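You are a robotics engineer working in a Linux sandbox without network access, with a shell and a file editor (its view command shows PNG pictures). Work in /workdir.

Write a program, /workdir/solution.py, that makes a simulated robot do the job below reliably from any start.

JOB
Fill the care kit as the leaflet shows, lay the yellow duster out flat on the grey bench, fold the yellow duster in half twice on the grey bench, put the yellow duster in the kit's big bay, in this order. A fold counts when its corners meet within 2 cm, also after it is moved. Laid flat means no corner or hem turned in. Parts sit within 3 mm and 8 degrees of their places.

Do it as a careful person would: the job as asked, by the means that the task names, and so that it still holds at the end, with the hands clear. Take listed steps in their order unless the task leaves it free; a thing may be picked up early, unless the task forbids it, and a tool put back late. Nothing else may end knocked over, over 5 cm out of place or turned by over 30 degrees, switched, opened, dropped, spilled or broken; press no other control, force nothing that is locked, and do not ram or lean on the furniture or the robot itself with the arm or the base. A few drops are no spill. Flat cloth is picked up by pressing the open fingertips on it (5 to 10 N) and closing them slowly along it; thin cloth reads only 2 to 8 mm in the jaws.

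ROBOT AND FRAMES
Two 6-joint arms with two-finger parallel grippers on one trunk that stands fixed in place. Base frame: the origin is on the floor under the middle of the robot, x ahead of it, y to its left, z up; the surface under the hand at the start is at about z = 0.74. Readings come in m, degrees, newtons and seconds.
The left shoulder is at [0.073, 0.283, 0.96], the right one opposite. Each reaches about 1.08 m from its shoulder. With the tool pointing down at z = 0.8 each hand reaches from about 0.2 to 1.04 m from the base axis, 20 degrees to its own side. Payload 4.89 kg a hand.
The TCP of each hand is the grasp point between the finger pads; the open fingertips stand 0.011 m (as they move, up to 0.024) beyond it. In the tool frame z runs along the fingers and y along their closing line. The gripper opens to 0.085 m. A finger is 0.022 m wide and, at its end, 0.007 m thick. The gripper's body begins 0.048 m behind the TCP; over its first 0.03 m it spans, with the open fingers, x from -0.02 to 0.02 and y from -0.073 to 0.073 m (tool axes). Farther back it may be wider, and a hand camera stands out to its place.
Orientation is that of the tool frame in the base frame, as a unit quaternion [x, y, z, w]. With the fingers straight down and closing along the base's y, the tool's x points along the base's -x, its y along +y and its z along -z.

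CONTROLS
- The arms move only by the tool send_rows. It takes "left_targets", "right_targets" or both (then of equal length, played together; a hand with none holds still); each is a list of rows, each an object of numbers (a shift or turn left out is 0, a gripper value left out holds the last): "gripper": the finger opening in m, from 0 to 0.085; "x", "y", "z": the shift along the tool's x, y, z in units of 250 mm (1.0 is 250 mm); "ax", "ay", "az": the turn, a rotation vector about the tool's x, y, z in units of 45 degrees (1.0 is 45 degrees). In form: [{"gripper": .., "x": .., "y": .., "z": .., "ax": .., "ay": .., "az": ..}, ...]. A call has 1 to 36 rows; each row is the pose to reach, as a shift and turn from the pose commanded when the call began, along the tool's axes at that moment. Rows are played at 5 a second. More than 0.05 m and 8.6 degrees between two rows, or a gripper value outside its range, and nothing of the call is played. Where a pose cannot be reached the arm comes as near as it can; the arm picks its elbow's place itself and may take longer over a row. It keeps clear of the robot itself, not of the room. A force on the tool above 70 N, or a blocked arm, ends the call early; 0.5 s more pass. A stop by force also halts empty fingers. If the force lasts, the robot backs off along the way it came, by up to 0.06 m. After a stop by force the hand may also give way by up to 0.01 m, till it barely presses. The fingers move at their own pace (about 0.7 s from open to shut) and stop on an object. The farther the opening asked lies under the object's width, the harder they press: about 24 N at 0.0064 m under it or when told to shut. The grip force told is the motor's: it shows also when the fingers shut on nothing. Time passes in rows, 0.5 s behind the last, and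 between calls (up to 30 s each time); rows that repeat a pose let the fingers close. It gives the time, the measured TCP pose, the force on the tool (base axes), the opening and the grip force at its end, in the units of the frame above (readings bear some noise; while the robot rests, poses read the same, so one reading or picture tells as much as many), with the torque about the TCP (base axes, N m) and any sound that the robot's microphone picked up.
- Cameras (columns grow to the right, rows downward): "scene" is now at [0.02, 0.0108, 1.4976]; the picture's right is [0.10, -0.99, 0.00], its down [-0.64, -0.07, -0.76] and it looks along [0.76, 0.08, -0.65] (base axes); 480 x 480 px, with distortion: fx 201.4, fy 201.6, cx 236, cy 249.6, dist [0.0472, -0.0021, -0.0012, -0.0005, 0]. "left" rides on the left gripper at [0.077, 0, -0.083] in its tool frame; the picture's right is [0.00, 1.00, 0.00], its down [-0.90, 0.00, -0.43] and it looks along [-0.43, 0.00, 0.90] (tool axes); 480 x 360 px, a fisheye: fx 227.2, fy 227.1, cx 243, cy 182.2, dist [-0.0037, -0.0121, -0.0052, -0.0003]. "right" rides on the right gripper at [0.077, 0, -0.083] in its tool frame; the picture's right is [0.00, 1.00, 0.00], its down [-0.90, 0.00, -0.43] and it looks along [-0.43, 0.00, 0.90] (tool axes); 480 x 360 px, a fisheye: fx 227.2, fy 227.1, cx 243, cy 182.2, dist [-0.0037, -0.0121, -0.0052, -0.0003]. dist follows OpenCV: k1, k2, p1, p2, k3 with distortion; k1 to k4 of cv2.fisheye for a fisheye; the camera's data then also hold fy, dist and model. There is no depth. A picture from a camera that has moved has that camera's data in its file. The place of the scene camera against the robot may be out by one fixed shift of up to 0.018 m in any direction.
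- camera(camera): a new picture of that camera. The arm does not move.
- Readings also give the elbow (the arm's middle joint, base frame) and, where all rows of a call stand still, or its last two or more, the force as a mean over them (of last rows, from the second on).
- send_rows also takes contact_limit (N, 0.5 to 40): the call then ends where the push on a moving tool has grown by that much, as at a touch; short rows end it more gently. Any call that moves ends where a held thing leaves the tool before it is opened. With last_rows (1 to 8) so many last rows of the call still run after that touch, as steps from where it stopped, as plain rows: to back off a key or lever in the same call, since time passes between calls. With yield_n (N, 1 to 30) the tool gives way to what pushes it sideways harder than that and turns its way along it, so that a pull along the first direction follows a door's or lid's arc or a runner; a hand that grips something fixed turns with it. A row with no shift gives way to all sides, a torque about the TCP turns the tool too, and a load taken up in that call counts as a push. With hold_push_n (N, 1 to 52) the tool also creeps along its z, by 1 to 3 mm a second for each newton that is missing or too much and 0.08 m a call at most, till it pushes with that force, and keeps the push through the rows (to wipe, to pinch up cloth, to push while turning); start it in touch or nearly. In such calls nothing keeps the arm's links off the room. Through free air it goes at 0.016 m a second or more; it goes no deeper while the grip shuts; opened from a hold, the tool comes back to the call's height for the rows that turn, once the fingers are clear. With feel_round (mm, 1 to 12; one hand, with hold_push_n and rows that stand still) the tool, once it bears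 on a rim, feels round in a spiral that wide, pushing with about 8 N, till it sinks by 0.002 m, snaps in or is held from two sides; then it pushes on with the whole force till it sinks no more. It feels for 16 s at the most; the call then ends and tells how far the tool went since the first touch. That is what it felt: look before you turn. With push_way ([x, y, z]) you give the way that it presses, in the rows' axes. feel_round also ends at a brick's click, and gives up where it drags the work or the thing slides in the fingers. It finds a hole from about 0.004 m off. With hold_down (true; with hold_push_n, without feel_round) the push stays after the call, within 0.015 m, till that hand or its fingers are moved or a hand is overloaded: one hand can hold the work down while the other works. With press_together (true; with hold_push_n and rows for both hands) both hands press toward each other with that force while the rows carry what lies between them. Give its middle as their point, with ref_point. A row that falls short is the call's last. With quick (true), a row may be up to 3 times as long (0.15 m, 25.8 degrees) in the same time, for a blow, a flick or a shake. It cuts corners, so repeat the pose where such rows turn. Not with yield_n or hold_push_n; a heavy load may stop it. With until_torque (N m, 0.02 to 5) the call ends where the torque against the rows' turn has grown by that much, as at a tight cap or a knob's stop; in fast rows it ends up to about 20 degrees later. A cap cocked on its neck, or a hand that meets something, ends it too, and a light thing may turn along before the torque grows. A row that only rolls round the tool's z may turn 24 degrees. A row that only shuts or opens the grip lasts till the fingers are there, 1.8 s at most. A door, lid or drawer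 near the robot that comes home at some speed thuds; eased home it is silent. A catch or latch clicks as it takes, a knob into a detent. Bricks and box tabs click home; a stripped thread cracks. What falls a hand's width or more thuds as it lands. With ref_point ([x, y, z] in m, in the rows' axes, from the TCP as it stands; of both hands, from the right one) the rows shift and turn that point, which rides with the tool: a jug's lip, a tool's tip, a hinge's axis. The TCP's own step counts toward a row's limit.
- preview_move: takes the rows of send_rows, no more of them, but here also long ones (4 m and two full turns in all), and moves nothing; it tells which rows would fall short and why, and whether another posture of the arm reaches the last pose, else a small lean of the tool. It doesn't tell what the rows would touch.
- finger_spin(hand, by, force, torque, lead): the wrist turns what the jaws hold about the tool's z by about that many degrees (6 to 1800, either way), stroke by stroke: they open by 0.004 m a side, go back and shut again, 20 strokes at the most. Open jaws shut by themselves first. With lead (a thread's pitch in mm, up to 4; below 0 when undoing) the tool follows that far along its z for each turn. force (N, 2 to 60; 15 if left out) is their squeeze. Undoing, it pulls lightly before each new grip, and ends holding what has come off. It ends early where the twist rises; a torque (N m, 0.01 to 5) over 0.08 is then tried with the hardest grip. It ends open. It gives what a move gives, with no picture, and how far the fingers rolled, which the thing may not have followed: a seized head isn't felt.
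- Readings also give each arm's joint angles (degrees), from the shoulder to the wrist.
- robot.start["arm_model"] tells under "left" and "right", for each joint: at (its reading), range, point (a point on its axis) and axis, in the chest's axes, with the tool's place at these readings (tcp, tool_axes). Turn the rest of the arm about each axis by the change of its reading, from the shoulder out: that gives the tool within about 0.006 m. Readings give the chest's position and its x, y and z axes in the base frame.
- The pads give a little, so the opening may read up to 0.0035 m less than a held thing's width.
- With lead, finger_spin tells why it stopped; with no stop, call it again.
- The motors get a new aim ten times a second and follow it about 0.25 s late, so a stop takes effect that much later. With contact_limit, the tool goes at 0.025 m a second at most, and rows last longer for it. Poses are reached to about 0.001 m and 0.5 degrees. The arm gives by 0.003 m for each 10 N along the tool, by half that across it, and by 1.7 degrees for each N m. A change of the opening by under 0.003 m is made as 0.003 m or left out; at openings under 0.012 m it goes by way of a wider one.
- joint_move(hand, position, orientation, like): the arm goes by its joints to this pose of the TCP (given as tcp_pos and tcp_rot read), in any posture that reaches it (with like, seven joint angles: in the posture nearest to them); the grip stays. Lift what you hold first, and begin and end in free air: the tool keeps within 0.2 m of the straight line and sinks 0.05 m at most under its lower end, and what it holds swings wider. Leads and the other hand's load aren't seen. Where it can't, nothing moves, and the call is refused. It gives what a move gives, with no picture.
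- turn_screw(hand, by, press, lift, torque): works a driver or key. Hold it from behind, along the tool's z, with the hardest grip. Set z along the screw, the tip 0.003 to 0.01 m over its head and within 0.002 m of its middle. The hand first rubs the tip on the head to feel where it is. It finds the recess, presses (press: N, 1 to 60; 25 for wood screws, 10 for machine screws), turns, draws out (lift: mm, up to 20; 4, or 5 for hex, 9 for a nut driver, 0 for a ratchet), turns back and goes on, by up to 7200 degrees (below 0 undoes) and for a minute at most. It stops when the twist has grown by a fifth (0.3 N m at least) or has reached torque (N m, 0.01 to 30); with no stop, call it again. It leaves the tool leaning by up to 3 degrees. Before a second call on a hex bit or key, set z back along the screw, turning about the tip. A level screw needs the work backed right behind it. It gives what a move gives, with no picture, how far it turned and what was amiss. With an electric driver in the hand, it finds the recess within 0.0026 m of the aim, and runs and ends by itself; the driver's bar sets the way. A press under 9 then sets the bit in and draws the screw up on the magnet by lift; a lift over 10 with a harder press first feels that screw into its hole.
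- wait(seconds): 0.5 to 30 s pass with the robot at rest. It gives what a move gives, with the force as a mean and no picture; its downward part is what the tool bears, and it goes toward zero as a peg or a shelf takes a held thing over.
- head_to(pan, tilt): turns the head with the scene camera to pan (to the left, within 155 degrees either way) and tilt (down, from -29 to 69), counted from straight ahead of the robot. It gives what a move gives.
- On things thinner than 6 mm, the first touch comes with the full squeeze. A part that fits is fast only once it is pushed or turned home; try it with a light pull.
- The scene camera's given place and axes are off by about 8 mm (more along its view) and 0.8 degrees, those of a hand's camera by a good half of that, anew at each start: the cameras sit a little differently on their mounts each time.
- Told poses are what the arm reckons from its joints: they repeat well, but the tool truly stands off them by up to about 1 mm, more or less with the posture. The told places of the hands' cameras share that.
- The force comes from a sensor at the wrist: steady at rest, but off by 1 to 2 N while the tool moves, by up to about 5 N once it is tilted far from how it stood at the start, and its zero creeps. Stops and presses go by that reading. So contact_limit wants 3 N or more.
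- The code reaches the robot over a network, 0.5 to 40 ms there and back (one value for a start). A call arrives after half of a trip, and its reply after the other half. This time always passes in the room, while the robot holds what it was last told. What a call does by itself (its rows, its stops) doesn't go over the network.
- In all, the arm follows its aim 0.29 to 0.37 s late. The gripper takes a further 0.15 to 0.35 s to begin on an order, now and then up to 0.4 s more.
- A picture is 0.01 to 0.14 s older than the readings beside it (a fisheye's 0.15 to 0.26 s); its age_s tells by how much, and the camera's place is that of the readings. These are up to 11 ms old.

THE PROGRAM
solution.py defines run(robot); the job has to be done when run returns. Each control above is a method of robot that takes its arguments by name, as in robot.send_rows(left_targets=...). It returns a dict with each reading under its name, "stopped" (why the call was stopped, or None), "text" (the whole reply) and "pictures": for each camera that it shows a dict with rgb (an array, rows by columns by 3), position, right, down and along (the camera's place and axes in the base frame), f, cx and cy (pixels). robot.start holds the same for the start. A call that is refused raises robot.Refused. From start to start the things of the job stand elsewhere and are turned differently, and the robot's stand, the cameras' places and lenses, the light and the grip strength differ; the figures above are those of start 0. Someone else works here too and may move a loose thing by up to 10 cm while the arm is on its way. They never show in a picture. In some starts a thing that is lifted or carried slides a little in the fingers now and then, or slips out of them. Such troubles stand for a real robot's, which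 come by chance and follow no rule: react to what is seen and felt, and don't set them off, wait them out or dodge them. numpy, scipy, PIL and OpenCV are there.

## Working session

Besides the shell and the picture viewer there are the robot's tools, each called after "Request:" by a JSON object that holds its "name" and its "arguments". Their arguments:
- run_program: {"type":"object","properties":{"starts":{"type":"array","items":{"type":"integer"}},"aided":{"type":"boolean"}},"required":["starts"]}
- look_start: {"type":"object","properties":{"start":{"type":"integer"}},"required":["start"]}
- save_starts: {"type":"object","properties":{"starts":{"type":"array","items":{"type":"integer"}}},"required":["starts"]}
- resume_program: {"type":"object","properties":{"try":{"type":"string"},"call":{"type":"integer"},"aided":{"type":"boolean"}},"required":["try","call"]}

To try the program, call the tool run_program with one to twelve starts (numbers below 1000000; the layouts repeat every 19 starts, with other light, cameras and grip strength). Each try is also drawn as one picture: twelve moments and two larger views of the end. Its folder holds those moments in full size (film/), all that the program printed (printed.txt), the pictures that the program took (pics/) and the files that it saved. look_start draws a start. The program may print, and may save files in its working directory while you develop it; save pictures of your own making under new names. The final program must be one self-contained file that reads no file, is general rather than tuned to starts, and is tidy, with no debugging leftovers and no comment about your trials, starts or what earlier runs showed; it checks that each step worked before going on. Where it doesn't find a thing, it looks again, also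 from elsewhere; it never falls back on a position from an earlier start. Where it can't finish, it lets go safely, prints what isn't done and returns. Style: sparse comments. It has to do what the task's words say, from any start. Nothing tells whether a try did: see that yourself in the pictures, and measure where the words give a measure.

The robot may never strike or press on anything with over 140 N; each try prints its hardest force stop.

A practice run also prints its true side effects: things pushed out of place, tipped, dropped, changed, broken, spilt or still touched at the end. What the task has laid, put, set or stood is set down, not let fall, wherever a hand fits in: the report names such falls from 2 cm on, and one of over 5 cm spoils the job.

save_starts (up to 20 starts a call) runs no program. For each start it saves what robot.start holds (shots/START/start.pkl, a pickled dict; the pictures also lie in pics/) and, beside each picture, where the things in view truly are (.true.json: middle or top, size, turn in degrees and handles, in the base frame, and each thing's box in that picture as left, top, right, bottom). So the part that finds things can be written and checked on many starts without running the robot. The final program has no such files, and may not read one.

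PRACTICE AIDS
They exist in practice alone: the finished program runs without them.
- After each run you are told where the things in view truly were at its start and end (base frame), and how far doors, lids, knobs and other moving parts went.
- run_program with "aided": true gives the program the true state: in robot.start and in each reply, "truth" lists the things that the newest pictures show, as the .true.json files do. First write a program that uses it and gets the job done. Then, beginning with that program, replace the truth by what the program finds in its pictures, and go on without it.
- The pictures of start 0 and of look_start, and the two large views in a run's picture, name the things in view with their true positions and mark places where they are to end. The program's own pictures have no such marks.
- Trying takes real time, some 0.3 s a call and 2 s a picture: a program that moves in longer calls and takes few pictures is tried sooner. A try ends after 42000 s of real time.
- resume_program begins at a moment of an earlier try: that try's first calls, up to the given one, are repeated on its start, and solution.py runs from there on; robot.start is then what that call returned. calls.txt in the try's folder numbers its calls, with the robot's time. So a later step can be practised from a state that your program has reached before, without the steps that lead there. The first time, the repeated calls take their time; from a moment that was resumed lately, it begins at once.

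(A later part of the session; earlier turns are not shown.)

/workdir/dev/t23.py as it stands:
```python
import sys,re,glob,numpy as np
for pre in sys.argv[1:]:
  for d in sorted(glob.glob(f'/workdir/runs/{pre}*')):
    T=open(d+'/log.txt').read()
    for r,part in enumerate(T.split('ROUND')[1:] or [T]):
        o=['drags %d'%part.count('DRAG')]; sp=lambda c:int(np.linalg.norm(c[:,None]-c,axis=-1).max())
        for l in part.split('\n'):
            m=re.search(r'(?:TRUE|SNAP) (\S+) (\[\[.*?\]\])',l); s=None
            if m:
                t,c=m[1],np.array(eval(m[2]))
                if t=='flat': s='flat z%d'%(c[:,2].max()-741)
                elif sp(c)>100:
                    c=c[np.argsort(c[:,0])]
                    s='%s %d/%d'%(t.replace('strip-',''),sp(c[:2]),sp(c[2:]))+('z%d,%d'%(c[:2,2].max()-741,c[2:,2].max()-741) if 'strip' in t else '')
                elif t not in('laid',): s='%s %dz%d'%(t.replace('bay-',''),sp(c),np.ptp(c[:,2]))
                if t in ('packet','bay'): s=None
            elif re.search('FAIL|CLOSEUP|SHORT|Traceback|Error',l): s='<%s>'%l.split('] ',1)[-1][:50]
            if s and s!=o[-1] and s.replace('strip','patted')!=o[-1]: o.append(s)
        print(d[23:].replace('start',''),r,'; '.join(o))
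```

Request:
{"name": "run_program", "arguments": {"starts": [1026,1029,1027,1018,211,302,304,1033,305,309,310,314], "aided": true}}

```text
start 1026: the program ran to its end; ended at 649 s after 259 calls; force stops 0; side effects: none; picture: runs/094_start1026/film.png
truly, at the start (base frame, m): green wax tin middle [0.777, -0.27, 0.766], turned -60.0 degrees; red wax tin middle [0.543, -0.267, 0.763], turned 161.0 degrees; oil bottle middle [0.93, -0.247, 0.757], turned -87.0 degrees; cream filler stick middle [0.602, -0.271, 0.783], turned -89.0 degrees; orange filler stick middle [0.621, -0.216, 0.783], turned -89.0 degrees; brown filler stick middle [0.704, -0.144, 0.783], turned -89.0 degrees; black filler stick middle [0.696, -0.206, 0.783], turned -89.0 degrees; round wax brush middle [0.75, -0.182, 0.788], turned -178.0 degrees; yellow duster middle [0.71, 0.117, 0.761], its own corners [[0.76, 0.179, 0.741], [0.799, 0.079, 0.741], [0.659, 0.146, 0.762], [0.68, 0.211, 0.741]], 20% lying open; grey bench top [0.845, 0.11, 0.74], turned -90.0 degrees; kit's big bay top [0.644, 0.435, 0.746], turned -90.0 degrees; polish parts board middle [0.706, -0.206, 0.744], turned -89.0 degrees; care kit tray middle [0.705, 0.435, 0.751], turned -90.0 degrees
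truly, at the end (base frame, m): red wax tin middle [0.543, -0.267, 0.763], turned 161.0 degrees; oil bottle middle [0.93, -0.247, 0.757], turned -87.0 degrees; cream filler stick middle [0.602, -0.271, 0.783], turned -89.0 degrees; orange filler stick middle [0.621, -0.216, 0.783], turned -89.0 degrees; brown filler stick middle [0.704, -0.144, 0.783], turned -89.0 degrees; black filler stick middle [0.696, -0.206, 0.783], turned -89.0 degrees; round wax brush middle [0.75, -0.182, 0.788], turned -178.0 degrees; yellow duster middle [0.632, 0.037, 0.742], its own corners [[0.794, 0.102, 0.741], [0.788, 0.107, 0.741], [0.503, 0.121, 0.75], [0.48, 0.116, 0.743]], 51% lying open; grey bench top [0.845, 0.11, 0.74], turned -90.0 degrees; kit's big bay top [0.644, 0.435, 0.746], turned -90.0 degrees; polish parts board middle [0.706, -0.206, 0.744], turned -89.0 degrees; care kit tray middle [0.705, 0.435, 0.751], turned -90.0 degrees

start 1029: the program ran to its end; ended at 909 s after 364 calls; force stops 0; side effects: none; picture: runs/094_start1029/film.png
truly, at the start (base frame, m): green wax tin middle [0.834, -0.33, 0.766], turned -40.0 degrees; red wax tin middle [0.572, -0.193, 0.766], turned -76.0 degrees; oil bottle middle [0.775, -0.183, 0.79], turned -177.0 degrees; cream filler stick middle [0.596, -0.336, 0.783], turned -87.0 degrees; orange filler stick middle [0.613, -0.281, 0.783], turned -87.0 degrees; brown filler stick middle [0.695, -0.207, 0.783], turned -87.0 degrees; black filler stick middle [0.688, -0.269, 0.783], turned -87.0 degrees; round wax brush middle [0.564, -0.253, 0.788], turned -86.0 degrees; yellow duster middle [0.713, 0.032, 0.763], its own corners [[0.772, 0.046, 0.741], [0.784, -0.042, 0.744], [0.682, 0.081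, 0.781], [0.681, 0.134, 0.744]], 19% lying open; grey bench top [0.845, 0.06, 0.74], turned -90.0 degrees; kit's big bay top [0.644, 0.385, 0.746], turned -90.0 degrees; polish parts board middle [0.698, -0.268, 0.744], turned -87.0 degrees; care kit tray middle [0.705, 0.385, 0.751], turned -90.0 degrees
truly, at the end (base frame, m): green wax tin middle [0.834, -0.33, 0.766], turned -40.0 degrees; red wax tin middle [0.572, -0.193, 0.766], turned -76.0 degrees; oil bottle middle [0.775, -0.183, 0.79], turned -177.0 degrees; cream filler stick middle [0.596, -0.336, 0.783], turned -87.0 degrees; orange filler stick middle [0.613, -0.281, 0.783], turned -87.0 degrees; brown filler stick middle [0.695, -0.207, 0.783], turned -87.0 degrees; black filler stick middle [0.688, -0.269, 0.783], turned -87.0 degrees; round wax brush middle [0.564, -0.253, 0.788], turned -86.0 degrees; yellow duster middle [0.647, 0.386, 0.75], its own corners [[0.566, 0.315, 0.747], [0.568, 0.312, 0.749], [0.57, 0.314, 0.752], [0.585, 0.309, 0.755]], 26% lying open; grey bench top [0.845, 0.06, 0.74], turned -90.0 degrees; kit's big bay top [0.644, 0.385, 0.746], turned -90.0 degrees; care kit tray middle [0.705, 0.385, 0.751], turned -90.0 degrees

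start 1027: the program ran to its end; ended at 825 s after 326 calls; force stops 0; side effects: none; picture: runs/094_start1027/film.png
truly, at the start (base frame, m): green wax tin middle [0.846, -0.156, 0.766], turned 48.0 degrees; red wax tin middle [0.563, -0.156, 0.766], turned -125.0 degrees; oil bottle middle [0.92, -0.259, 0.757], turned 89.0 degrees; cream filler stick middle [0.599, -0.278, 0.783], turned -89.0 degrees; orange filler stick middle [0.618, -0.224, 0.783], turned -89.0 degrees; brown filler stick middle [0.703, -0.153, 0.783], turned -89.0 degrees; black filler stick middle [0.693, -0.215, 0.783], turned -89.0 degrees; round wax brush middle [0.736, -0.254, 0.788], turned 76.0 degrees; yellow duster middle [0.665, 0.077, 0.761], its own corners [[0.732, 0.108, 0.748], [0.743, 0.009, 0.746], [0.628, 0.101, 0.792], [0.671, 0.191, 0.741]], 21% lying open; grey bench top [0.845, 0.11, 0.74], turned -90.0 degrees; kit's big bay top [0.644, 0.435, 0.746], turned -90.0 degrees; care kit tray middle [0.705, 0.435, 0.751], turned -90.0 degrees; polish parts board middle [0.703, -0.215, 0.744], turned -89.0 degrees
truly, at the end (base frame, m): green wax tin middle [0.846, -0.156, 0.766], turned 48.0 degrees; red wax tin middle [0.563, -0.156, 0.766], turned -125.0 degrees; oil bottle middle [0.92, -0.259, 0.757], turned 89.0 degrees; cream filler stick middle [0.599, -0.278, 0.783], turned -89.0 degrees; orange filler stick middle [0.618, -0.224, 0.783], turned -89.0 degrees; brown filler stick middle [0.703, -0.153, 0.783], turned -89.0 degrees; black filler stick middle [0.693, -0.215, 0.783], turned -89.0 degrees; round wax brush middle [0.736, -0.254, 0.788], turned 76.0 degrees; yellow duster middle [0.643, 0.433, 0.75], its own corners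 [[0.566, 0.361, 0.751], [0.577, 0.363, 0.755], [0.567, 0.365, 0.756], [0.565, 0.357, 0.753]], 26% lying open; grey bench top [0.845, 0.11, 0.74], turned -90.0 degrees; kit's big bay top [0.644, 0.435, 0.746], turned -90.0 degrees; care kit tray middle [0.705, 0.435, 0.751], turned -90.0 degrees

start 1018: the program ran to its end; ended at 653 s after 283 calls; force stops 0; side effects: none; picture: runs/094_start1018/film.png
truly, at the start (base frame, m): green wax tin middle [0.825, -0.435, 0.763], turned 112.0 degrees; red wax tin middle [0.499, -0.298, 0.763], turned -103.0 degrees; oil bottle middle [0.698, -0.366, 0.79], turned -109.0 degrees; cream filler stick middle [0.553, -0.436, 0.783], turned -92.0 degrees; orange filler stick middle [0.576, -0.383, 0.783], turned -92.0 degrees; brown filler stick middle [0.664, -0.317, 0.783], turned -92.0 degrees; black filler stick middle [0.651, -0.378, 0.783], turned -92.0 degrees; round wax brush middle [0.759, -0.301, 0.788], turned 135.0 degrees; yellow duster middle [0.597, -0.011, 0.762], its own corners [[0.666, 0.018, 0.741], [0.667, -0.083, 0.741], [0.595, 0.015, 0.801], [0.629, 0.089, 0.741]], 19% lying open; grey bench top [0.795, -0.04, 0.74], turned -90.0 degrees; kit's big bay top [0.594, 0.285, 0.746], turned -90.0 degrees; care kit tray middle [0.655, 0.285, 0.751], turned -90.0 degrees; polish parts board middle [0.661, -0.379, 0.744], turned -92.0 degrees; care kit leaflet middle [0.946, 0.034, 0.873], turned -87.0 degrees
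truly, at the end (base frame, m): green wax tin middle [0.825, -0.435, 0.763], turned 112.0 degrees; red wax tin middle [0.499, -0.298, 0.763], turned -103.0 degrees; oil bottle middle [0.698, -0.366, 0.79], turned -109.0 degrees; cream filler stick middle [0.553, -0.436, 0.783], turned -92.0 degrees; orange filler stick middle [0.576, -0.383, 0.783], turned -92.0 degrees; brown filler stick middle [0.664, -0.317, 0.783], turned -92.0 degrees; black filler stick middle [0.651, -0.378, 0.783], turned -92.0 degrees; round wax brush middle [0.759, -0.301, 0.788], turned 135.0 degrees; yellow duster middle [0.601, 0.288, 0.75], its own corners [[0.525, 0.36, 0.748], [0.524, 0.358, 0.747], [0.529, 0.368, 0.755], [0.524, 0.365, 0.751]], 27% lying open; grey bench top [0.795, -0.04, 0.74], turned -90.0 degrees; kit's big bay top [0.594, 0.285, 0.746], turned -90.0 degrees; care kit tray middle [0.655, 0.285, 0.751], turned -90.0 degrees

start 211: the program ran to its end; ended at 601 s after 229 calls; force stops 2, the hardest at 85 N; side effects: duster is still touched; picture: runs/094_start211/film.png
truly, at the start (base frame, m): green wax tin middle [0.511, -0.24, 0.766], turned 22.0 degrees; red wax tin middle [0.444, -0.337, 0.764], turned 176.0 degrees; oil bottle middle [0.732, -0.236, 0.79], turned -5.0 degrees; cream filler stick middle [0.514, -0.383, 0.783], turned -76.0 degrees; orange filler stick middle [0.52, -0.326, 0.783], turned -76.0 degrees; brown filler stick middle [0.586, -0.238, 0.783], turned -76.0 degrees; black filler stick middle [0.591, -0.3, 0.783], turned -76.0 degrees; round wax brush middle [0.699, -0.319, 0.788], turned 16.0 degrees; yellow duster middle [0.604, -0.014, 0.762], its own corners [[0.658, 0.052, 0.741], [0.701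, -0.038, 0.741], [0.585, 0.014, 0.797], [0.57, 0.089, 0.741]], 20% lying open; grey bench top [0.745, 0.01, 0.74], turned -90.0 degrees; kit's big bay top [0.544, 0.335, 0.746], turned -90.0 degrees; care kit tray middle [0.605, 0.335, 0.751], turned -90.0 degrees; polish parts board middle [0.601, -0.298, 0.744], turned -76.0 degrees; care kit leaflet middle [0.915, 0.045, 0.873], turned -95.0 degrees
truly, at the end (base frame, m): green wax tin middle [0.511, -0.24, 0.766], turned 22.0 degrees; red wax tin middle [0.444, -0.337, 0.764], turned 176.0 degrees; oil bottle middle [0.732, -0.236, 0.79], turned -5.0 degrees; cream filler stick middle [0.514, -0.383, 0.783], turned -76.0 degrees; orange filler stick middle [0.52, -0.326, 0.783], turned -76.0 degrees; brown filler stick middle [0.586, -0.238, 0.783], turned -76.0 degrees; black filler stick middle [0.591, -0.3, 0.783], turned -76.0 degrees; round wax brush middle [0.699, -0.319, 0.788], turned 16.0 degrees; yellow duster middle [0.606, 0.064, 0.918], its own corners [[0.626, 0.067, 0.741], [0.583, 0.2, 0.857], [0.54, 0.054, 1.005], [0.615, -0.054, 0.831]], 17% lying open; grey bench top [0.745, 0.01, 0.74], turned -90.0 degrees; kit's big bay top [0.544, 0.335, 0.746], turned -90.0 degrees; care kit tray middle [0.605, 0.335, 0.751], turned -90.0 degrees; care kit leaflet middle [0.915, 0.045, 0.873], turned -95.0 degrees; polish parts board middle [0.601, -0.298, 0.744], turned -76.0 degrees

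start 302: the program ran to its end; ended at 888 s after 333 calls; force stops 0; side effects: none; picture: runs/094_start302/film.png
truly, at the start (base frame, m): green wax tin middle [0.798, -0.484, 0.766], turned 16.0 degrees; red wax tin middle [0.581, -0.349, 0.766], turned -93.0 degrees; oil bottle middle [0.785, -0.404, 0.79], turned 163.0 degrees; cream filler stick middle [0.57, -0.473, 0.783], turned -93.0 degrees; orange filler stick middle [0.592, -0.42, 0.783], turned -93.0 degrees; brown filler stick middle [0.68, -0.354, 0.783], turned -93.0 degrees; black filler stick middle [0.668, -0.415, 0.783], turned -93.0 degrees; round wax brush middle [0.76, -0.346, 0.788], turned 74.0 degrees; yellow duster middle [0.687, -0.069, 0.76], its own corners [[0.755, -0.032, 0.754], [0.763, -0.142, 0.741], [0.655, -0.023, 0.784], [0.698, 0.043, 0.741]], 21% lying open; grey bench top [0.845, -0.09, 0.74], turned -90.0 degrees; kit's big bay top [0.644, 0.235, 0.746], turned -90.0 degrees; polish parts board middle [0.678, -0.416, 0.744], turned -93.0 degrees; care kit tray middle [0.705, 0.235, 0.751], turned -90.0 degrees
truly, at the end (base frame, m): green wax tin middle [0.798, -0.484, 0.766], turned 16.0 degrees; red wax tin middle [0.581, -0.349, 0.766], turned -93.0 degrees; oil bottle middle [0.785, -0.404, 0.79], turned 163.0 degrees; cream filler stick middle [0.57, -0.473, 0.783], turned -93.0 degrees; orange filler stick middle [0.592, -0.42, 0.783], turned -93.0 degrees; brown filler stick middle [0.68, -0.354, 0.783], turned -93.0 degrees; black filler stick middle [0.668, -0.415, 0.783], turned -93.0 degrees; round wax brush middle [0.76, -0.346, 0.788], turned 74.0 degrees; yellow duster middle [0.647, 0.24, 0.75], its own corners [[0.566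, 0.307, 0.747], [0.566, 0.309, 0.749], [0.568, 0.315, 0.756], [0.582, 0.315, 0.756]], 27% lying open; grey bench top [0.845, -0.09, 0.74], turned -90.0 degrees; kit's big bay top [0.644, 0.235, 0.746], turned -90.0 degrees; care kit tray middle [0.705, 0.235, 0.751], turned -90.0 degrees

start 304: the program ran to its end; ended at 981 s after 356 calls; force stops 0; side effects: none; picture: runs/094_start304/film.png
truly, at the start (base frame, m): green wax tin middle [0.777, -0.27, 0.766], turned -60.0 degrees; red wax tin middle [0.543, -0.267, 0.763], turned 161.0 degrees; oil bottle middle [0.93, -0.247, 0.757], turned -87.0 degrees; cream filler stick middle [0.602, -0.271, 0.783], turned -89.0 degrees; orange filler stick middle [0.621, -0.216, 0.783], turned -89.0 degrees; brown filler stick middle [0.704, -0.144, 0.783], turned -89.0 degrees; black filler stick middle [0.696, -0.206, 0.783], turned -89.0 degrees; round wax brush middle [0.75, -0.182, 0.788], turned -178.0 degrees; yellow duster middle [0.71, 0.117, 0.761], its own corners [[0.76, 0.178, 0.741], [0.799, 0.079, 0.741], [0.659, 0.146, 0.762], [0.68, 0.21, 0.741]], 20% lying open; grey bench top [0.845, 0.11, 0.74], turned -90.0 degrees; kit's big bay top [0.644, 0.435, 0.746], turned -90.0 degrees; polish parts board middle [0.706, -0.206, 0.744], turned -89.0 degrees; care kit tray middle [0.705, 0.435, 0.751], turned -90.0 degrees
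truly, at the end (base frame, m): green wax tin middle [0.777, -0.27, 0.766], turned -60.0 degrees; red wax tin middle [0.543, -0.267, 0.763], turned 161.0 degrees; oil bottle middle [0.93, -0.247, 0.757], turned -87.0 degrees; cream filler stick middle [0.602, -0.271, 0.783], turned -89.0 degrees; orange filler stick middle [0.621, -0.216, 0.783], turned -89.0 degrees; brown filler stick middle [0.744, -0.155, 0.756], turned -105.0 degrees; black filler stick middle [0.696, -0.206, 0.783], turned -89.0 degrees; round wax brush middle [0.75, -0.182, 0.788], turned -178.0 degrees; yellow duster middle [0.687, 0.119, 0.741], its own corners [[0.845, 0.279, 0.742], [0.532, 0.276, 0.741], [0.532, -0.037, 0.746], [0.844, -0.034, 0.741]], 98% lying open; grey bench top [0.845, 0.11, 0.74], turned -90.0 degrees; kit's big bay top [0.644, 0.435, 0.746], turned -90.0 degrees; care kit tray middle [0.705, 0.435, 0.751], turned -90.0 degrees; polish parts board middle [0.706, -0.206, 0.744], turned -89.0 degrees; care kit leaflet middle [1.043, 0.22, 0.873], turned -82.0 degrees

start 1033: the program ran to its end; ended at 801 s after 325 calls; force stops 0; side effects: none; picture: runs/094_start1033/film.png
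truly, at the start (base frame, m): green wax tin middle [0.569, -0.404, 0.766], turned 20.0 degrees; red wax tin middle [0.388, -0.284, 0.766], turned -99.0 degrees; oil bottle middle [0.499, -0.431, 0.79], turned 47.0 degrees; cream filler stick middle [0.414, -0.422, 0.783], turned -88.0 degrees; orange filler stick middle [0.432, -0.368, 0.783], turned -88.0 degrees; brown filler stick middle [0.515, -0.295, 0.783], turned -88.0 degrees; black filler stick middle [0.507, -0.357, 0.783], turned -88.0 degrees; round wax brush middle [0.703, -0.298, 0.78], turned 75.0 degrees; yellow duster middle [0.47, -0.079, 0.758], its own corners [[0.526, -0.046, 0.741], [0.581, -0.102, 0.741], [0.399, -0.061, 0.741], [0.449, 0.02, 0.741]], 23% lying open; grey bench top [0.695, -0.04, 0.74], turned -90.0 degrees; kit's big bay top [0.494, 0.285, 0.746], turned -90.0 degrees; polish parts board middle [0.517, -0.357, 0.744], turned -88.0 degrees; care kit leaflet middle [0.85, 0.002, 0.873], turned -88.0 degrees; care kit tray middle [0.555, 0.285, 0.751], turned -90.0 degrees
truly, at the end (base frame, m): green wax tin middle [0.569, -0.404, 0.766], turned 20.0 degrees; red wax tin middle [0.388, -0.284, 0.766], turned -99.0 degrees; oil bottle middle [0.499, -0.431, 0.79], turned 47.0 degrees; cream filler stick middle [0.414, -0.422, 0.783], turned -88.0 degrees; orange filler stick middle [0.432, -0.368, 0.783], turned -88.0 degrees; brown filler stick middle [0.515, -0.295, 0.783], turned -88.0 degrees; black filler stick middle [0.507, -0.357, 0.783], turned -88.0 degrees; round wax brush middle [0.703, -0.298, 0.78], turned 75.0 degrees; yellow duster middle [0.495, 0.287, 0.75], its own corners [[0.417, 0.359, 0.747], [0.418, 0.362, 0.754], [0.42, 0.366, 0.754], [0.435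, 0.36, 0.757]], 26% lying open; grey bench top [0.695, -0.04, 0.74], turned -90.0 degrees; kit's big bay top [0.494, 0.285, 0.746], turned -90.0 degrees; care kit tray middle [0.555, 0.285, 0.751], turned -90.0 degrees; polish parts board middle [0.517, -0.357, 0.744], turned -88.0 degrees

start 305: the program ran to its end; ended at 778 s after 311 calls; force stops 0; side effects: none; picture: runs/094_start305/film.png
truly, at the start (base frame, m): green wax tin middle [0.846, -0.156, 0.766], turned 48.0 degrees; red wax tin middle [0.563, -0.156, 0.766], turned -125.0 degrees; oil bottle middle [0.92, -0.259, 0.757], turned 89.0 degrees; cream filler stick middle [0.599, -0.278, 0.783], turned -89.0 degrees; orange filler stick middle [0.618, -0.224, 0.783], turned -89.0 degrees; brown filler stick middle [0.703, -0.153, 0.783], turned -89.0 degrees; black filler stick middle [0.693, -0.215, 0.783], turned -89.0 degrees; round wax brush middle [0.736, -0.254, 0.788], turned 76.0 degrees; yellow duster middle [0.665, 0.077, 0.761], its own corners [[0.732, 0.108, 0.748], [0.743, 0.009, 0.746], [0.628, 0.101, 0.792], [0.671, 0.191, 0.741]], 21% lying open; grey bench top [0.845, 0.11, 0.74], turned -90.0 degrees; kit's big bay top [0.644, 0.435, 0.746], turned -90.0 degrees; polish parts board middle [0.703, -0.215, 0.744], turned -89.0 degrees; care kit tray middle [0.705, 0.435, 0.751], turned -90.0 degrees
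truly, at the end (base frame, m): green wax tin middle [0.846, -0.156, 0.766], turned 48.0 degrees; red wax tin middle [0.563, -0.156, 0.766], turned -125.0 degrees; oil bottle middle [0.92, -0.259, 0.757], turned 89.0 degrees; cream filler stick middle [0.599, -0.278, 0.783], turned -89.0 degrees; orange filler stick middle [0.618, -0.224, 0.783], turned -89.0 degrees; brown filler stick middle [0.703, -0.153, 0.783], turned -89.0 degrees; black filler stick middle [0.693, -0.215, 0.783], turned -89.0 degrees; round wax brush middle [0.736, -0.254, 0.788], turned 76.0 degrees; yellow duster middle [0.648, 0.437, 0.75], its own corners [[0.572, 0.362, 0.748], [0.572, 0.369, 0.747], [0.577, 0.363, 0.755], [0.567, 0.368, 0.748]], 27% lying open; grey bench top [0.845, 0.11, 0.74], turned -90.0 degrees; kit's big bay top [0.644, 0.435, 0.746], turned -90.0 degrees; care kit tray middle [0.705, 0.435, 0.751], turned -90.0 degrees

start 309: the program ran to its end; ended at 719 s after 293 calls; force stops 0; side effects: none; picture: runs/094_start309/film.png
truly, at the start (base frame, m): green wax tin middle [0.552, -0.305, 0.766], turned -106.0 degrees; red wax tin middle [0.419, -0.189, 0.766], turned 151.0 degrees; oil bottle middle [0.587, -0.181, 0.79], turned 21.0 degrees; cream filler stick middle [0.447, -0.321, 0.783], turned -81.0 degrees; orange filler stick middle [0.459, -0.265, 0.783], turned -81.0 degrees; brown filler stick middle [0.532, -0.183, 0.783], turned -81.0 degrees; black filler stick middle [0.531, -0.245, 0.783], turned -81.0 degrees; round wax brush middle [0.71, -0.241, 0.78], turned -5.0 degrees; yellow duster middle [0.524, 0.035, 0.764], its own corners [[0.578, 0.054, 0.741], [0.593, -0.029, 0.741], [0.506, 0.065, 0.807],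 [0.545, 0.136, 0.741]], 20% lying open; grey bench top [0.695, 0.06, 0.74], turned -90.0 degrees; kit's big bay top [0.494, 0.385, 0.746], turned -90.0 degrees; polish parts board middle [0.541, -0.244, 0.744], turned -81.0 degrees; care kit tray middle [0.555, 0.385, 0.751], turned -90.0 degrees; care kit leaflet middle [0.842, 0.028, 0.873], turned -84.0 degrees
truly, at the end (base frame, m): green wax tin middle [0.552, -0.305, 0.766], turned -106.0 degrees; red wax tin middle [0.419, -0.189, 0.766], turned 151.0 degrees; oil bottle middle [0.587, -0.181, 0.79], turned 21.0 degrees; cream filler stick middle [0.447, -0.321, 0.783], turned -81.0 degrees; orange filler stick middle [0.459, -0.265, 0.783], turned -81.0 degrees; brown filler stick middle [0.532, -0.183, 0.783], turned -81.0 degrees; black filler stick middle [0.531, -0.245, 0.783], turned -81.0 degrees; round wax brush middle [0.71, -0.241, 0.78], turned -5.0 degrees; yellow duster middle [0.493, 0.378, 0.75], its own corners [[0.412, 0.307, 0.749], [0.413, 0.308, 0.747], [0.42, 0.307, 0.753], [0.415, 0.31, 0.753]], 26% lying open; grey bench top [0.695, 0.06, 0.74], turned -90.0 degrees; kit's big bay top [0.494, 0.385, 0.746], turned -90.0 degrees; care kit tray middle [0.555, 0.385, 0.751], turned -90.0 degrees

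start 310: the program ran to its end; ended at 832 s after 338 calls; force stops 0; side effects: none; picture: runs/094_start310/film.png
truly, at the start (base frame, m): green wax tin middle [0.892, -0.367, 0.763], turned -48.0 degrees; red wax tin middle [0.668, -0.29, 0.766], turned -83.0 degrees; oil bottle middle [0.802, -0.335, 0.79], turned -70.0 degrees; cream filler stick middle [0.617, -0.42, 0.783], turned -97.0 degrees; orange filler stick middle [0.643, -0.369, 0.783], turned -97.0 degrees; brown filler stick middle [0.736, -0.309, 0.783], turned -97.0 degrees; black filler stick middle [0.719, -0.37, 0.783], turned -97.0 degrees; round wax brush middle [0.81, -0.434, 0.788], turned -83.0 degrees; yellow duster middle [0.729, -0.073, 0.761], its own corners [[0.77, -0.007, 0.741], [0.832, -0.083, 0.743], [0.684, -0.052, 0.79], [0.663, 0.025, 0.741]], 21% lying open; grey bench top [0.895, -0.04, 0.74], turned -90.0 degrees; kit's big bay top [0.694, 0.285, 0.746], turned -90.0 degrees; polish parts board middle [0.728, -0.371, 0.744], turned -97.0 degrees; care kit tray middle [0.755, 0.285, 0.751], turned -90.0 degrees
truly, at the end (base frame, m): green wax tin middle [0.892, -0.367, 0.763], turned -48.0 degrees; red wax tin middle [0.668, -0.29, 0.766], turned -83.0 degrees; oil bottle middle [0.802, -0.335, 0.79], turned -70.0 degrees; cream filler stick middle [0.617, -0.42, 0.783], turned -97.0 degrees; orange filler stick middle [0.643, -0.369, 0.783], turned -97.0 degrees; brown filler stick middle [0.736, -0.309, 0.783], turned -97.0 degrees; black filler stick middle [0.719, -0.37, 0.783], turned -97.0 degrees; round wax brush middle [0.81, -0.434, 0.788], turned -83.0 degrees; yellow duster middle [0.7, 0.286, 0.75], its own corners [[0.619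, 0.355, 0.756], [0.627, 0.358, 0.756], [0.626, 0.361, 0.747], [0.624, 0.361, 0.754]], 27% lying open; grey bench top [0.895, -0.04, 0.74], turned -90.0 degrees; kit's big bay top [0.694, 0.285, 0.746], turned -90.0 degrees; care kit tray middle [0.755, 0.285, 0.751], turned -90.0 degrees

start 314: the program ran to its end; ended at 1166 s after 437 calls; force stops 0; side effects: none; picture: runs/094_start314/film.png
truly, at the start (base frame, m): green wax tin middle [0.633, -0.327, 0.766], turned 154.0 degrees; red wax tin middle [0.395, -0.347, 0.763], turned 18.0 degrees; oil bottle middle [0.602, -0.246, 0.79], turned -179.0 degrees; cream filler stick middle [0.456, -0.381, 0.783], turned -86.0 degrees; orange filler stick middle [0.473, -0.326, 0.783], turned -86.0 degrees; brown filler stick middle [0.552, -0.25, 0.783], turned -86.0 degrees; black filler stick middle [0.547, -0.312, 0.783], turned -86.0 degrees; round wax brush middle [0.745, -0.252, 0.753], turned -85.0 degrees; yellow duster middle [0.538, -0.036, 0.762], its own corners [[0.598, 0.028, 0.741], [0.641, -0.07, 0.745], [0.504, -0.014, 0.798], [0.517, 0.04, 0.744]], 21% lying open; grey bench top [0.695, 0.01, 0.74], turned -90.0 degrees; kit's big bay top [0.494, 0.335, 0.746], turned -90.0 degrees; care kit leaflet middle [0.852, 0.115, 0.873], turned -94.0 degrees; care kit tray middle [0.555, 0.335, 0.751], turned -90.0 degrees; polish parts board middle [0.557, -0.312, 0.744], turned -86.0 degrees
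truly, at the end (base frame, m): green wax tin middle [0.633, -0.327, 0.766], turned 154.0 degrees; red wax tin middle [0.395, -0.347, 0.763], turned 18.0 degrees; oil bottle middle [0.602, -0.246, 0.79], turned -179.0 degrees; cream filler stick middle [0.456, -0.381, 0.783], turned -86.0 degrees; orange filler stick middle [0.473, -0.326, 0.783], turned -86.0 degrees; brown filler stick middle [0.552, -0.25, 0.783], turned -86.0 degrees; black filler stick middle [0.547, -0.312, 0.783], turned -86.0 degrees; round wax brush middle [0.745, -0.252, 0.753], turned -85.0 degrees; yellow duster middle [0.496, 0.327, 0.75], its own corners [[0.419, 0.26, 0.755], [0.415, 0.261, 0.747], [0.412, 0.26, 0.75], [0.413, 0.261, 0.751]], 26% lying open; grey bench top [0.695, 0.01, 0.74], turned -90.0 degrees; kit's big bay top [0.494, 0.335, 0.746], turned -90.0 degrees; care kit tray middle [0.555, 0.335, 0.751], turned -90.0 degrees
```

```bash
cd /workdir/dev; python3 t23.py 094 | sed 's/<  SHORT stopped in row [45] (left hand): the held thi>; //; s/  SHORT stopped in row//g'; python3 t24.py 094; grep -h "FAILED" ../runs/094_start{1026,211,304}/log.txt; grep -n "DRAG\|release\|pinch\|SHORT\|duster:\|LETGO" ../runs/094_start211/log.txt | tail -14 | cut -c1-330
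```

```text
1018 0 drags 3; flat z1; strip 4/15z2,4; scooped 6/15; freed 16z2; < 4 (left hand): the held thi>
1018 1 drags 4; < 3 (right hand): the held th>; flat z0; strip 4/2z5,2; scooped 6/3; freed 12z6; scooped 14z10; freed 13z8
1026 0 drags 5; flat z3; strip 5/6z0,3; scooped 11/5; freed 13z9; < 4 (left hand): the held thi>
1026 1 drags 3; flat z8; strip 12/7z11,0; missed 18/6; missed 20/6; missed 21/7; <FAILED the fingers do not get all its layers>
1027 0 drags 4; flat z0; strip 2/4z2,2; scooped 34/4; freed 31z24; < 4 (left hand): the held thi>
1027 1 drags 5; flat z4; strip 8/3z0,4; scooped 13/3; freed 14z6; scooped 10z9; freed 13z5; <CHECK FAILS its corners do not meet>; <FAILED it does not lie inside the bay>
1029 0 drags 6; flat z8; strip 5/9z3,8; scooped 7/9; freed 10z10; < 4 (left hand): the held thi>
1029 1 drags 5; flat z1; strip 8/8z1,1; scooped 14/11; freed 19z9; scooped 13z11; freed 21z8
1033 0 drags 6; flat z0; strip 2/2z5,2; scooped 7/2; freed 10z10; < 4 (left hand): the held thi>
1033 1 drags 4; flat z9; strip 10/12z7,12; scooped 18/15; freed 21z10; scooped 15z13; freed 20z10
211 0 drags 8; flat z0; strip 1/7z1,2; scooped 2/5; freed 7z5; < 4 (left hand): the held thi>
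211 1 drags 1; < 9 (left hand): the force on>; < 4 (right hand): the force o>; <FAILED stopped in row 4 (right hand): the force on>
302 0 drags 14; <FAILED it does not come to lie flat>
302 1 drags 0; flat z4; strip 5/5z1,2; scooped 10/6; freed 15z8; scooped 14z10; freed 20z9
304 0 drags 3; flat z0; strip 3/11z1,2; scooped 5/10; freed 20z3; < 4 (left hand): the held thi>
304 1 drags 13; < 16 (right hand): the held t>; <FAILED it does not come to lie flat>
305 0 drags 5; flat z1; strip 6/5z2,2; scooped 8/8; freed 11z10
305 1 drags 4; flat z12; strip 13/8z13,2; scooped 11/11; freed 14z6; scooped 11z9; freed 13z8
309 0 drags 2; flat z3; strip 3/5z2,3; scooped 7/5; freed 12z4; < 4 (left hand): the held thi>
309 1 drags 5; flat z3; strip 4/3z2,1; scooped 5/3; freed 8z5; scooped 8z8; freed 9z6
310 0 drags 3; flat z6; strip 2/8z2,4; scooped 4/7; freed 10z5; < 4 (left hand): the held thi>
310 1 drags 7; flat z2; strip 4/7z1,5; scooped 11/8; freed 12z7; scooped 17z15; freed 12z9
314 0 drags 10; flat z6; strip 3/5z2,3; scooped 7/6; freed 19z13; < 4 (left hand): the held thi>
314 1 drags 6; flat z2; strip 4/6z4,2; scooped 6/4; freed 8z7; scooped 8z8; freed 9z8
                   far 2-1 | near 3-4 | fold2 out 2,3,4 | fold2 side | bay out | bay side
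1018.1 []             2    0 |    2   -3 |   -2    3   -3 |    2    7   10 |   -1    0   -5 |    2    7   10
1027.1 []            -3    1 |   -6    6 |   -2    0  -13 |    4    2   -4 |    1   -1  -11 |    4   -4   -2
1029.1 []            -8    3 |   -8   -2 |   -9   -1  -17 |    5    4    5 |   -2   -4  -19 |    3    1    6
1033.1 []            -7    1 |   -5    7 |   -6   -2  -19 |    6    8    1 |   -1   -3  -18 |    3    7    1
302.1 []             -4    3 |   -5    2 |   -4    1  -11 |    3    9    7 |    0   -2  -16 |    2    8    8
305.1 []             -1    8 |    7   -4 |   -4    0  -10 |   11    2    8 |    0    5   -5 |    7    1    6
309.1 []              3    2 |    4   -1 |    2    1   -5 |    3   -1    1 |    1   -2   -7 |    1   -2    1
310.1 []             -5    1 |   -4   -2 |   -6    3   -9 |    0   -4   -3 |    2    7   -1 |    0   -6   -3
314.1 []              3    5 |    2   -1 |    2    3   -5 |    4    2    2 |    3    2   -4 |    1    0    1
mean                 -2    3 |   -1    0 |   -3    1  -10 |    4    3    3 |    0    0  -10 |    3    1    3
sd                    4    2 |    5    4 |    3    2    5 |    3    4    5 |    1    4    6 |    2    5    4
[256 645s 2013r] FAILED the fingers do not get all its layers
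[228 600s 1884r] FAILED stopped in row 4 (right hand): the force on the tool passed its limit at 85 N (the readings are from after the stop); the commanded pose is now the measured one
[355 980s 2819r] FAILED it does not come to lie flat
59:[152 434s 1448r]   pinch z [0.7637 0.7639] [0.0439, 0.0439] [[-0.6, -1.2, 5.7], [-1.5, 1.2, 4.8]]
62:[159 460s 1485r]   pinch z [0.7656 0.7657] [0.0024, 0.0024] [[1.4, 0.2, 6.8], [-0.0, 0.8, 6.8]]
63:[162 470s 1520r]   release apart 0.291 [0.0024, 0.0024]
67:[171 488s 1545r]   pinch z [0.7613 0.7605] [0.0569, 0.0571] [[1.2, 1.6, 5.8], [0.2, -0.0, 5.9]]
76:[199 535s 1657r]   pinch z [0.7583] [0.0749] [[0.6, 0.5, 6.8]]
78:[202 544s 1704r]   SHORT stopped in row 4 (left hand): the held thing left the tool; the commanded pose is now the measured one [('left', array([0.5242, 0.0006, 0.7797]), array([0.525 , 0.    , 0.8053]), -60, np.float64(0.0))] gap 0.32210957139095386
84:[213 561s 1719r] DRAG away True apart 0.144 [-180, 0] ['yaw -44 lean 0', 'yaw -224 lean 0']
85:[216 572s 1757r]   pinch z [0.7686 0.7686] [0.0019, 0.0019] [[0.4, -0.0, 6.4], [-0.3, 0.2, 6.0]]
87:[224 591s 1845r]   release apart 0.151 [0.0019, 0.0017]
88:[225 596s 1870r]   pinch z [0.7643 0.7674] [0.0444, 0.0449] [[-0.5, -0.6, 4.9], [-1.3, 2.1, 2.9]]
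90:[227 599s 1880r]   SHORT stopped in row 9 (left hand): the force on the tool passed its limit at 76 N (the readings are from after the stop); the commanded pose is now the measured one [('left', array([0.6442, 0.1374, 1.0052]), array([0.575 , 0.1749, 1.0447]), -71, np.float64(8.0)), ('right', array([ 0.6445, -0.0764,  1.0075]
91:duster: stopped in row 9 (left hand): the force on the tool passed its limit at 76 N (the readings are from after the stop); the commanded pose is now the measured one
93:[228 600s 1884r]   SHORT stopped in row 4 (right hand): the force on the tool passed its limit at 85 N (the readings are from after the stop); the commanded pose is now the measured one [('left', array([0.6307, 0.171 , 1.0387]), array([0.575 , 0.3799, 1.04  ]), -68, np.float64(9.0))] gap 0.1842073126304924
95:[228 600s 1884r]   LETGO [0.0852, 0.0852]
```

```bash
cd /workdir; ls; wc -l src/*.py; cat dev/mk.sh
```

```text
__pycache__
dev
pics
runs
shots
solution.py
src
start0
   393 src/a_base.py
    79 src/b1_fit.py
   199 src/b2_parts.py
   127 src/b3_tray.py
   197 src/b4_scene.py
   398 src/b5_kit.py
   141 src/c1_outline.py
   429 src/c2_duster.py
    25 src/d_run.py
  1988 total
#!/bin/bash
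# dev build: sources + logging hooks + experiment
cd /workdir; (cat src/*.py; echo; echo "import sys; sys.path.insert(0,'/workdir/dev')"; for f in "$@"; do cat dev/$f; done) > solution.py; python3 -m py_compile solution.py && python3 -m pyflakes solution.py 2>/dev/null | grep -v "may be undefined\|unable to detect" | head
```

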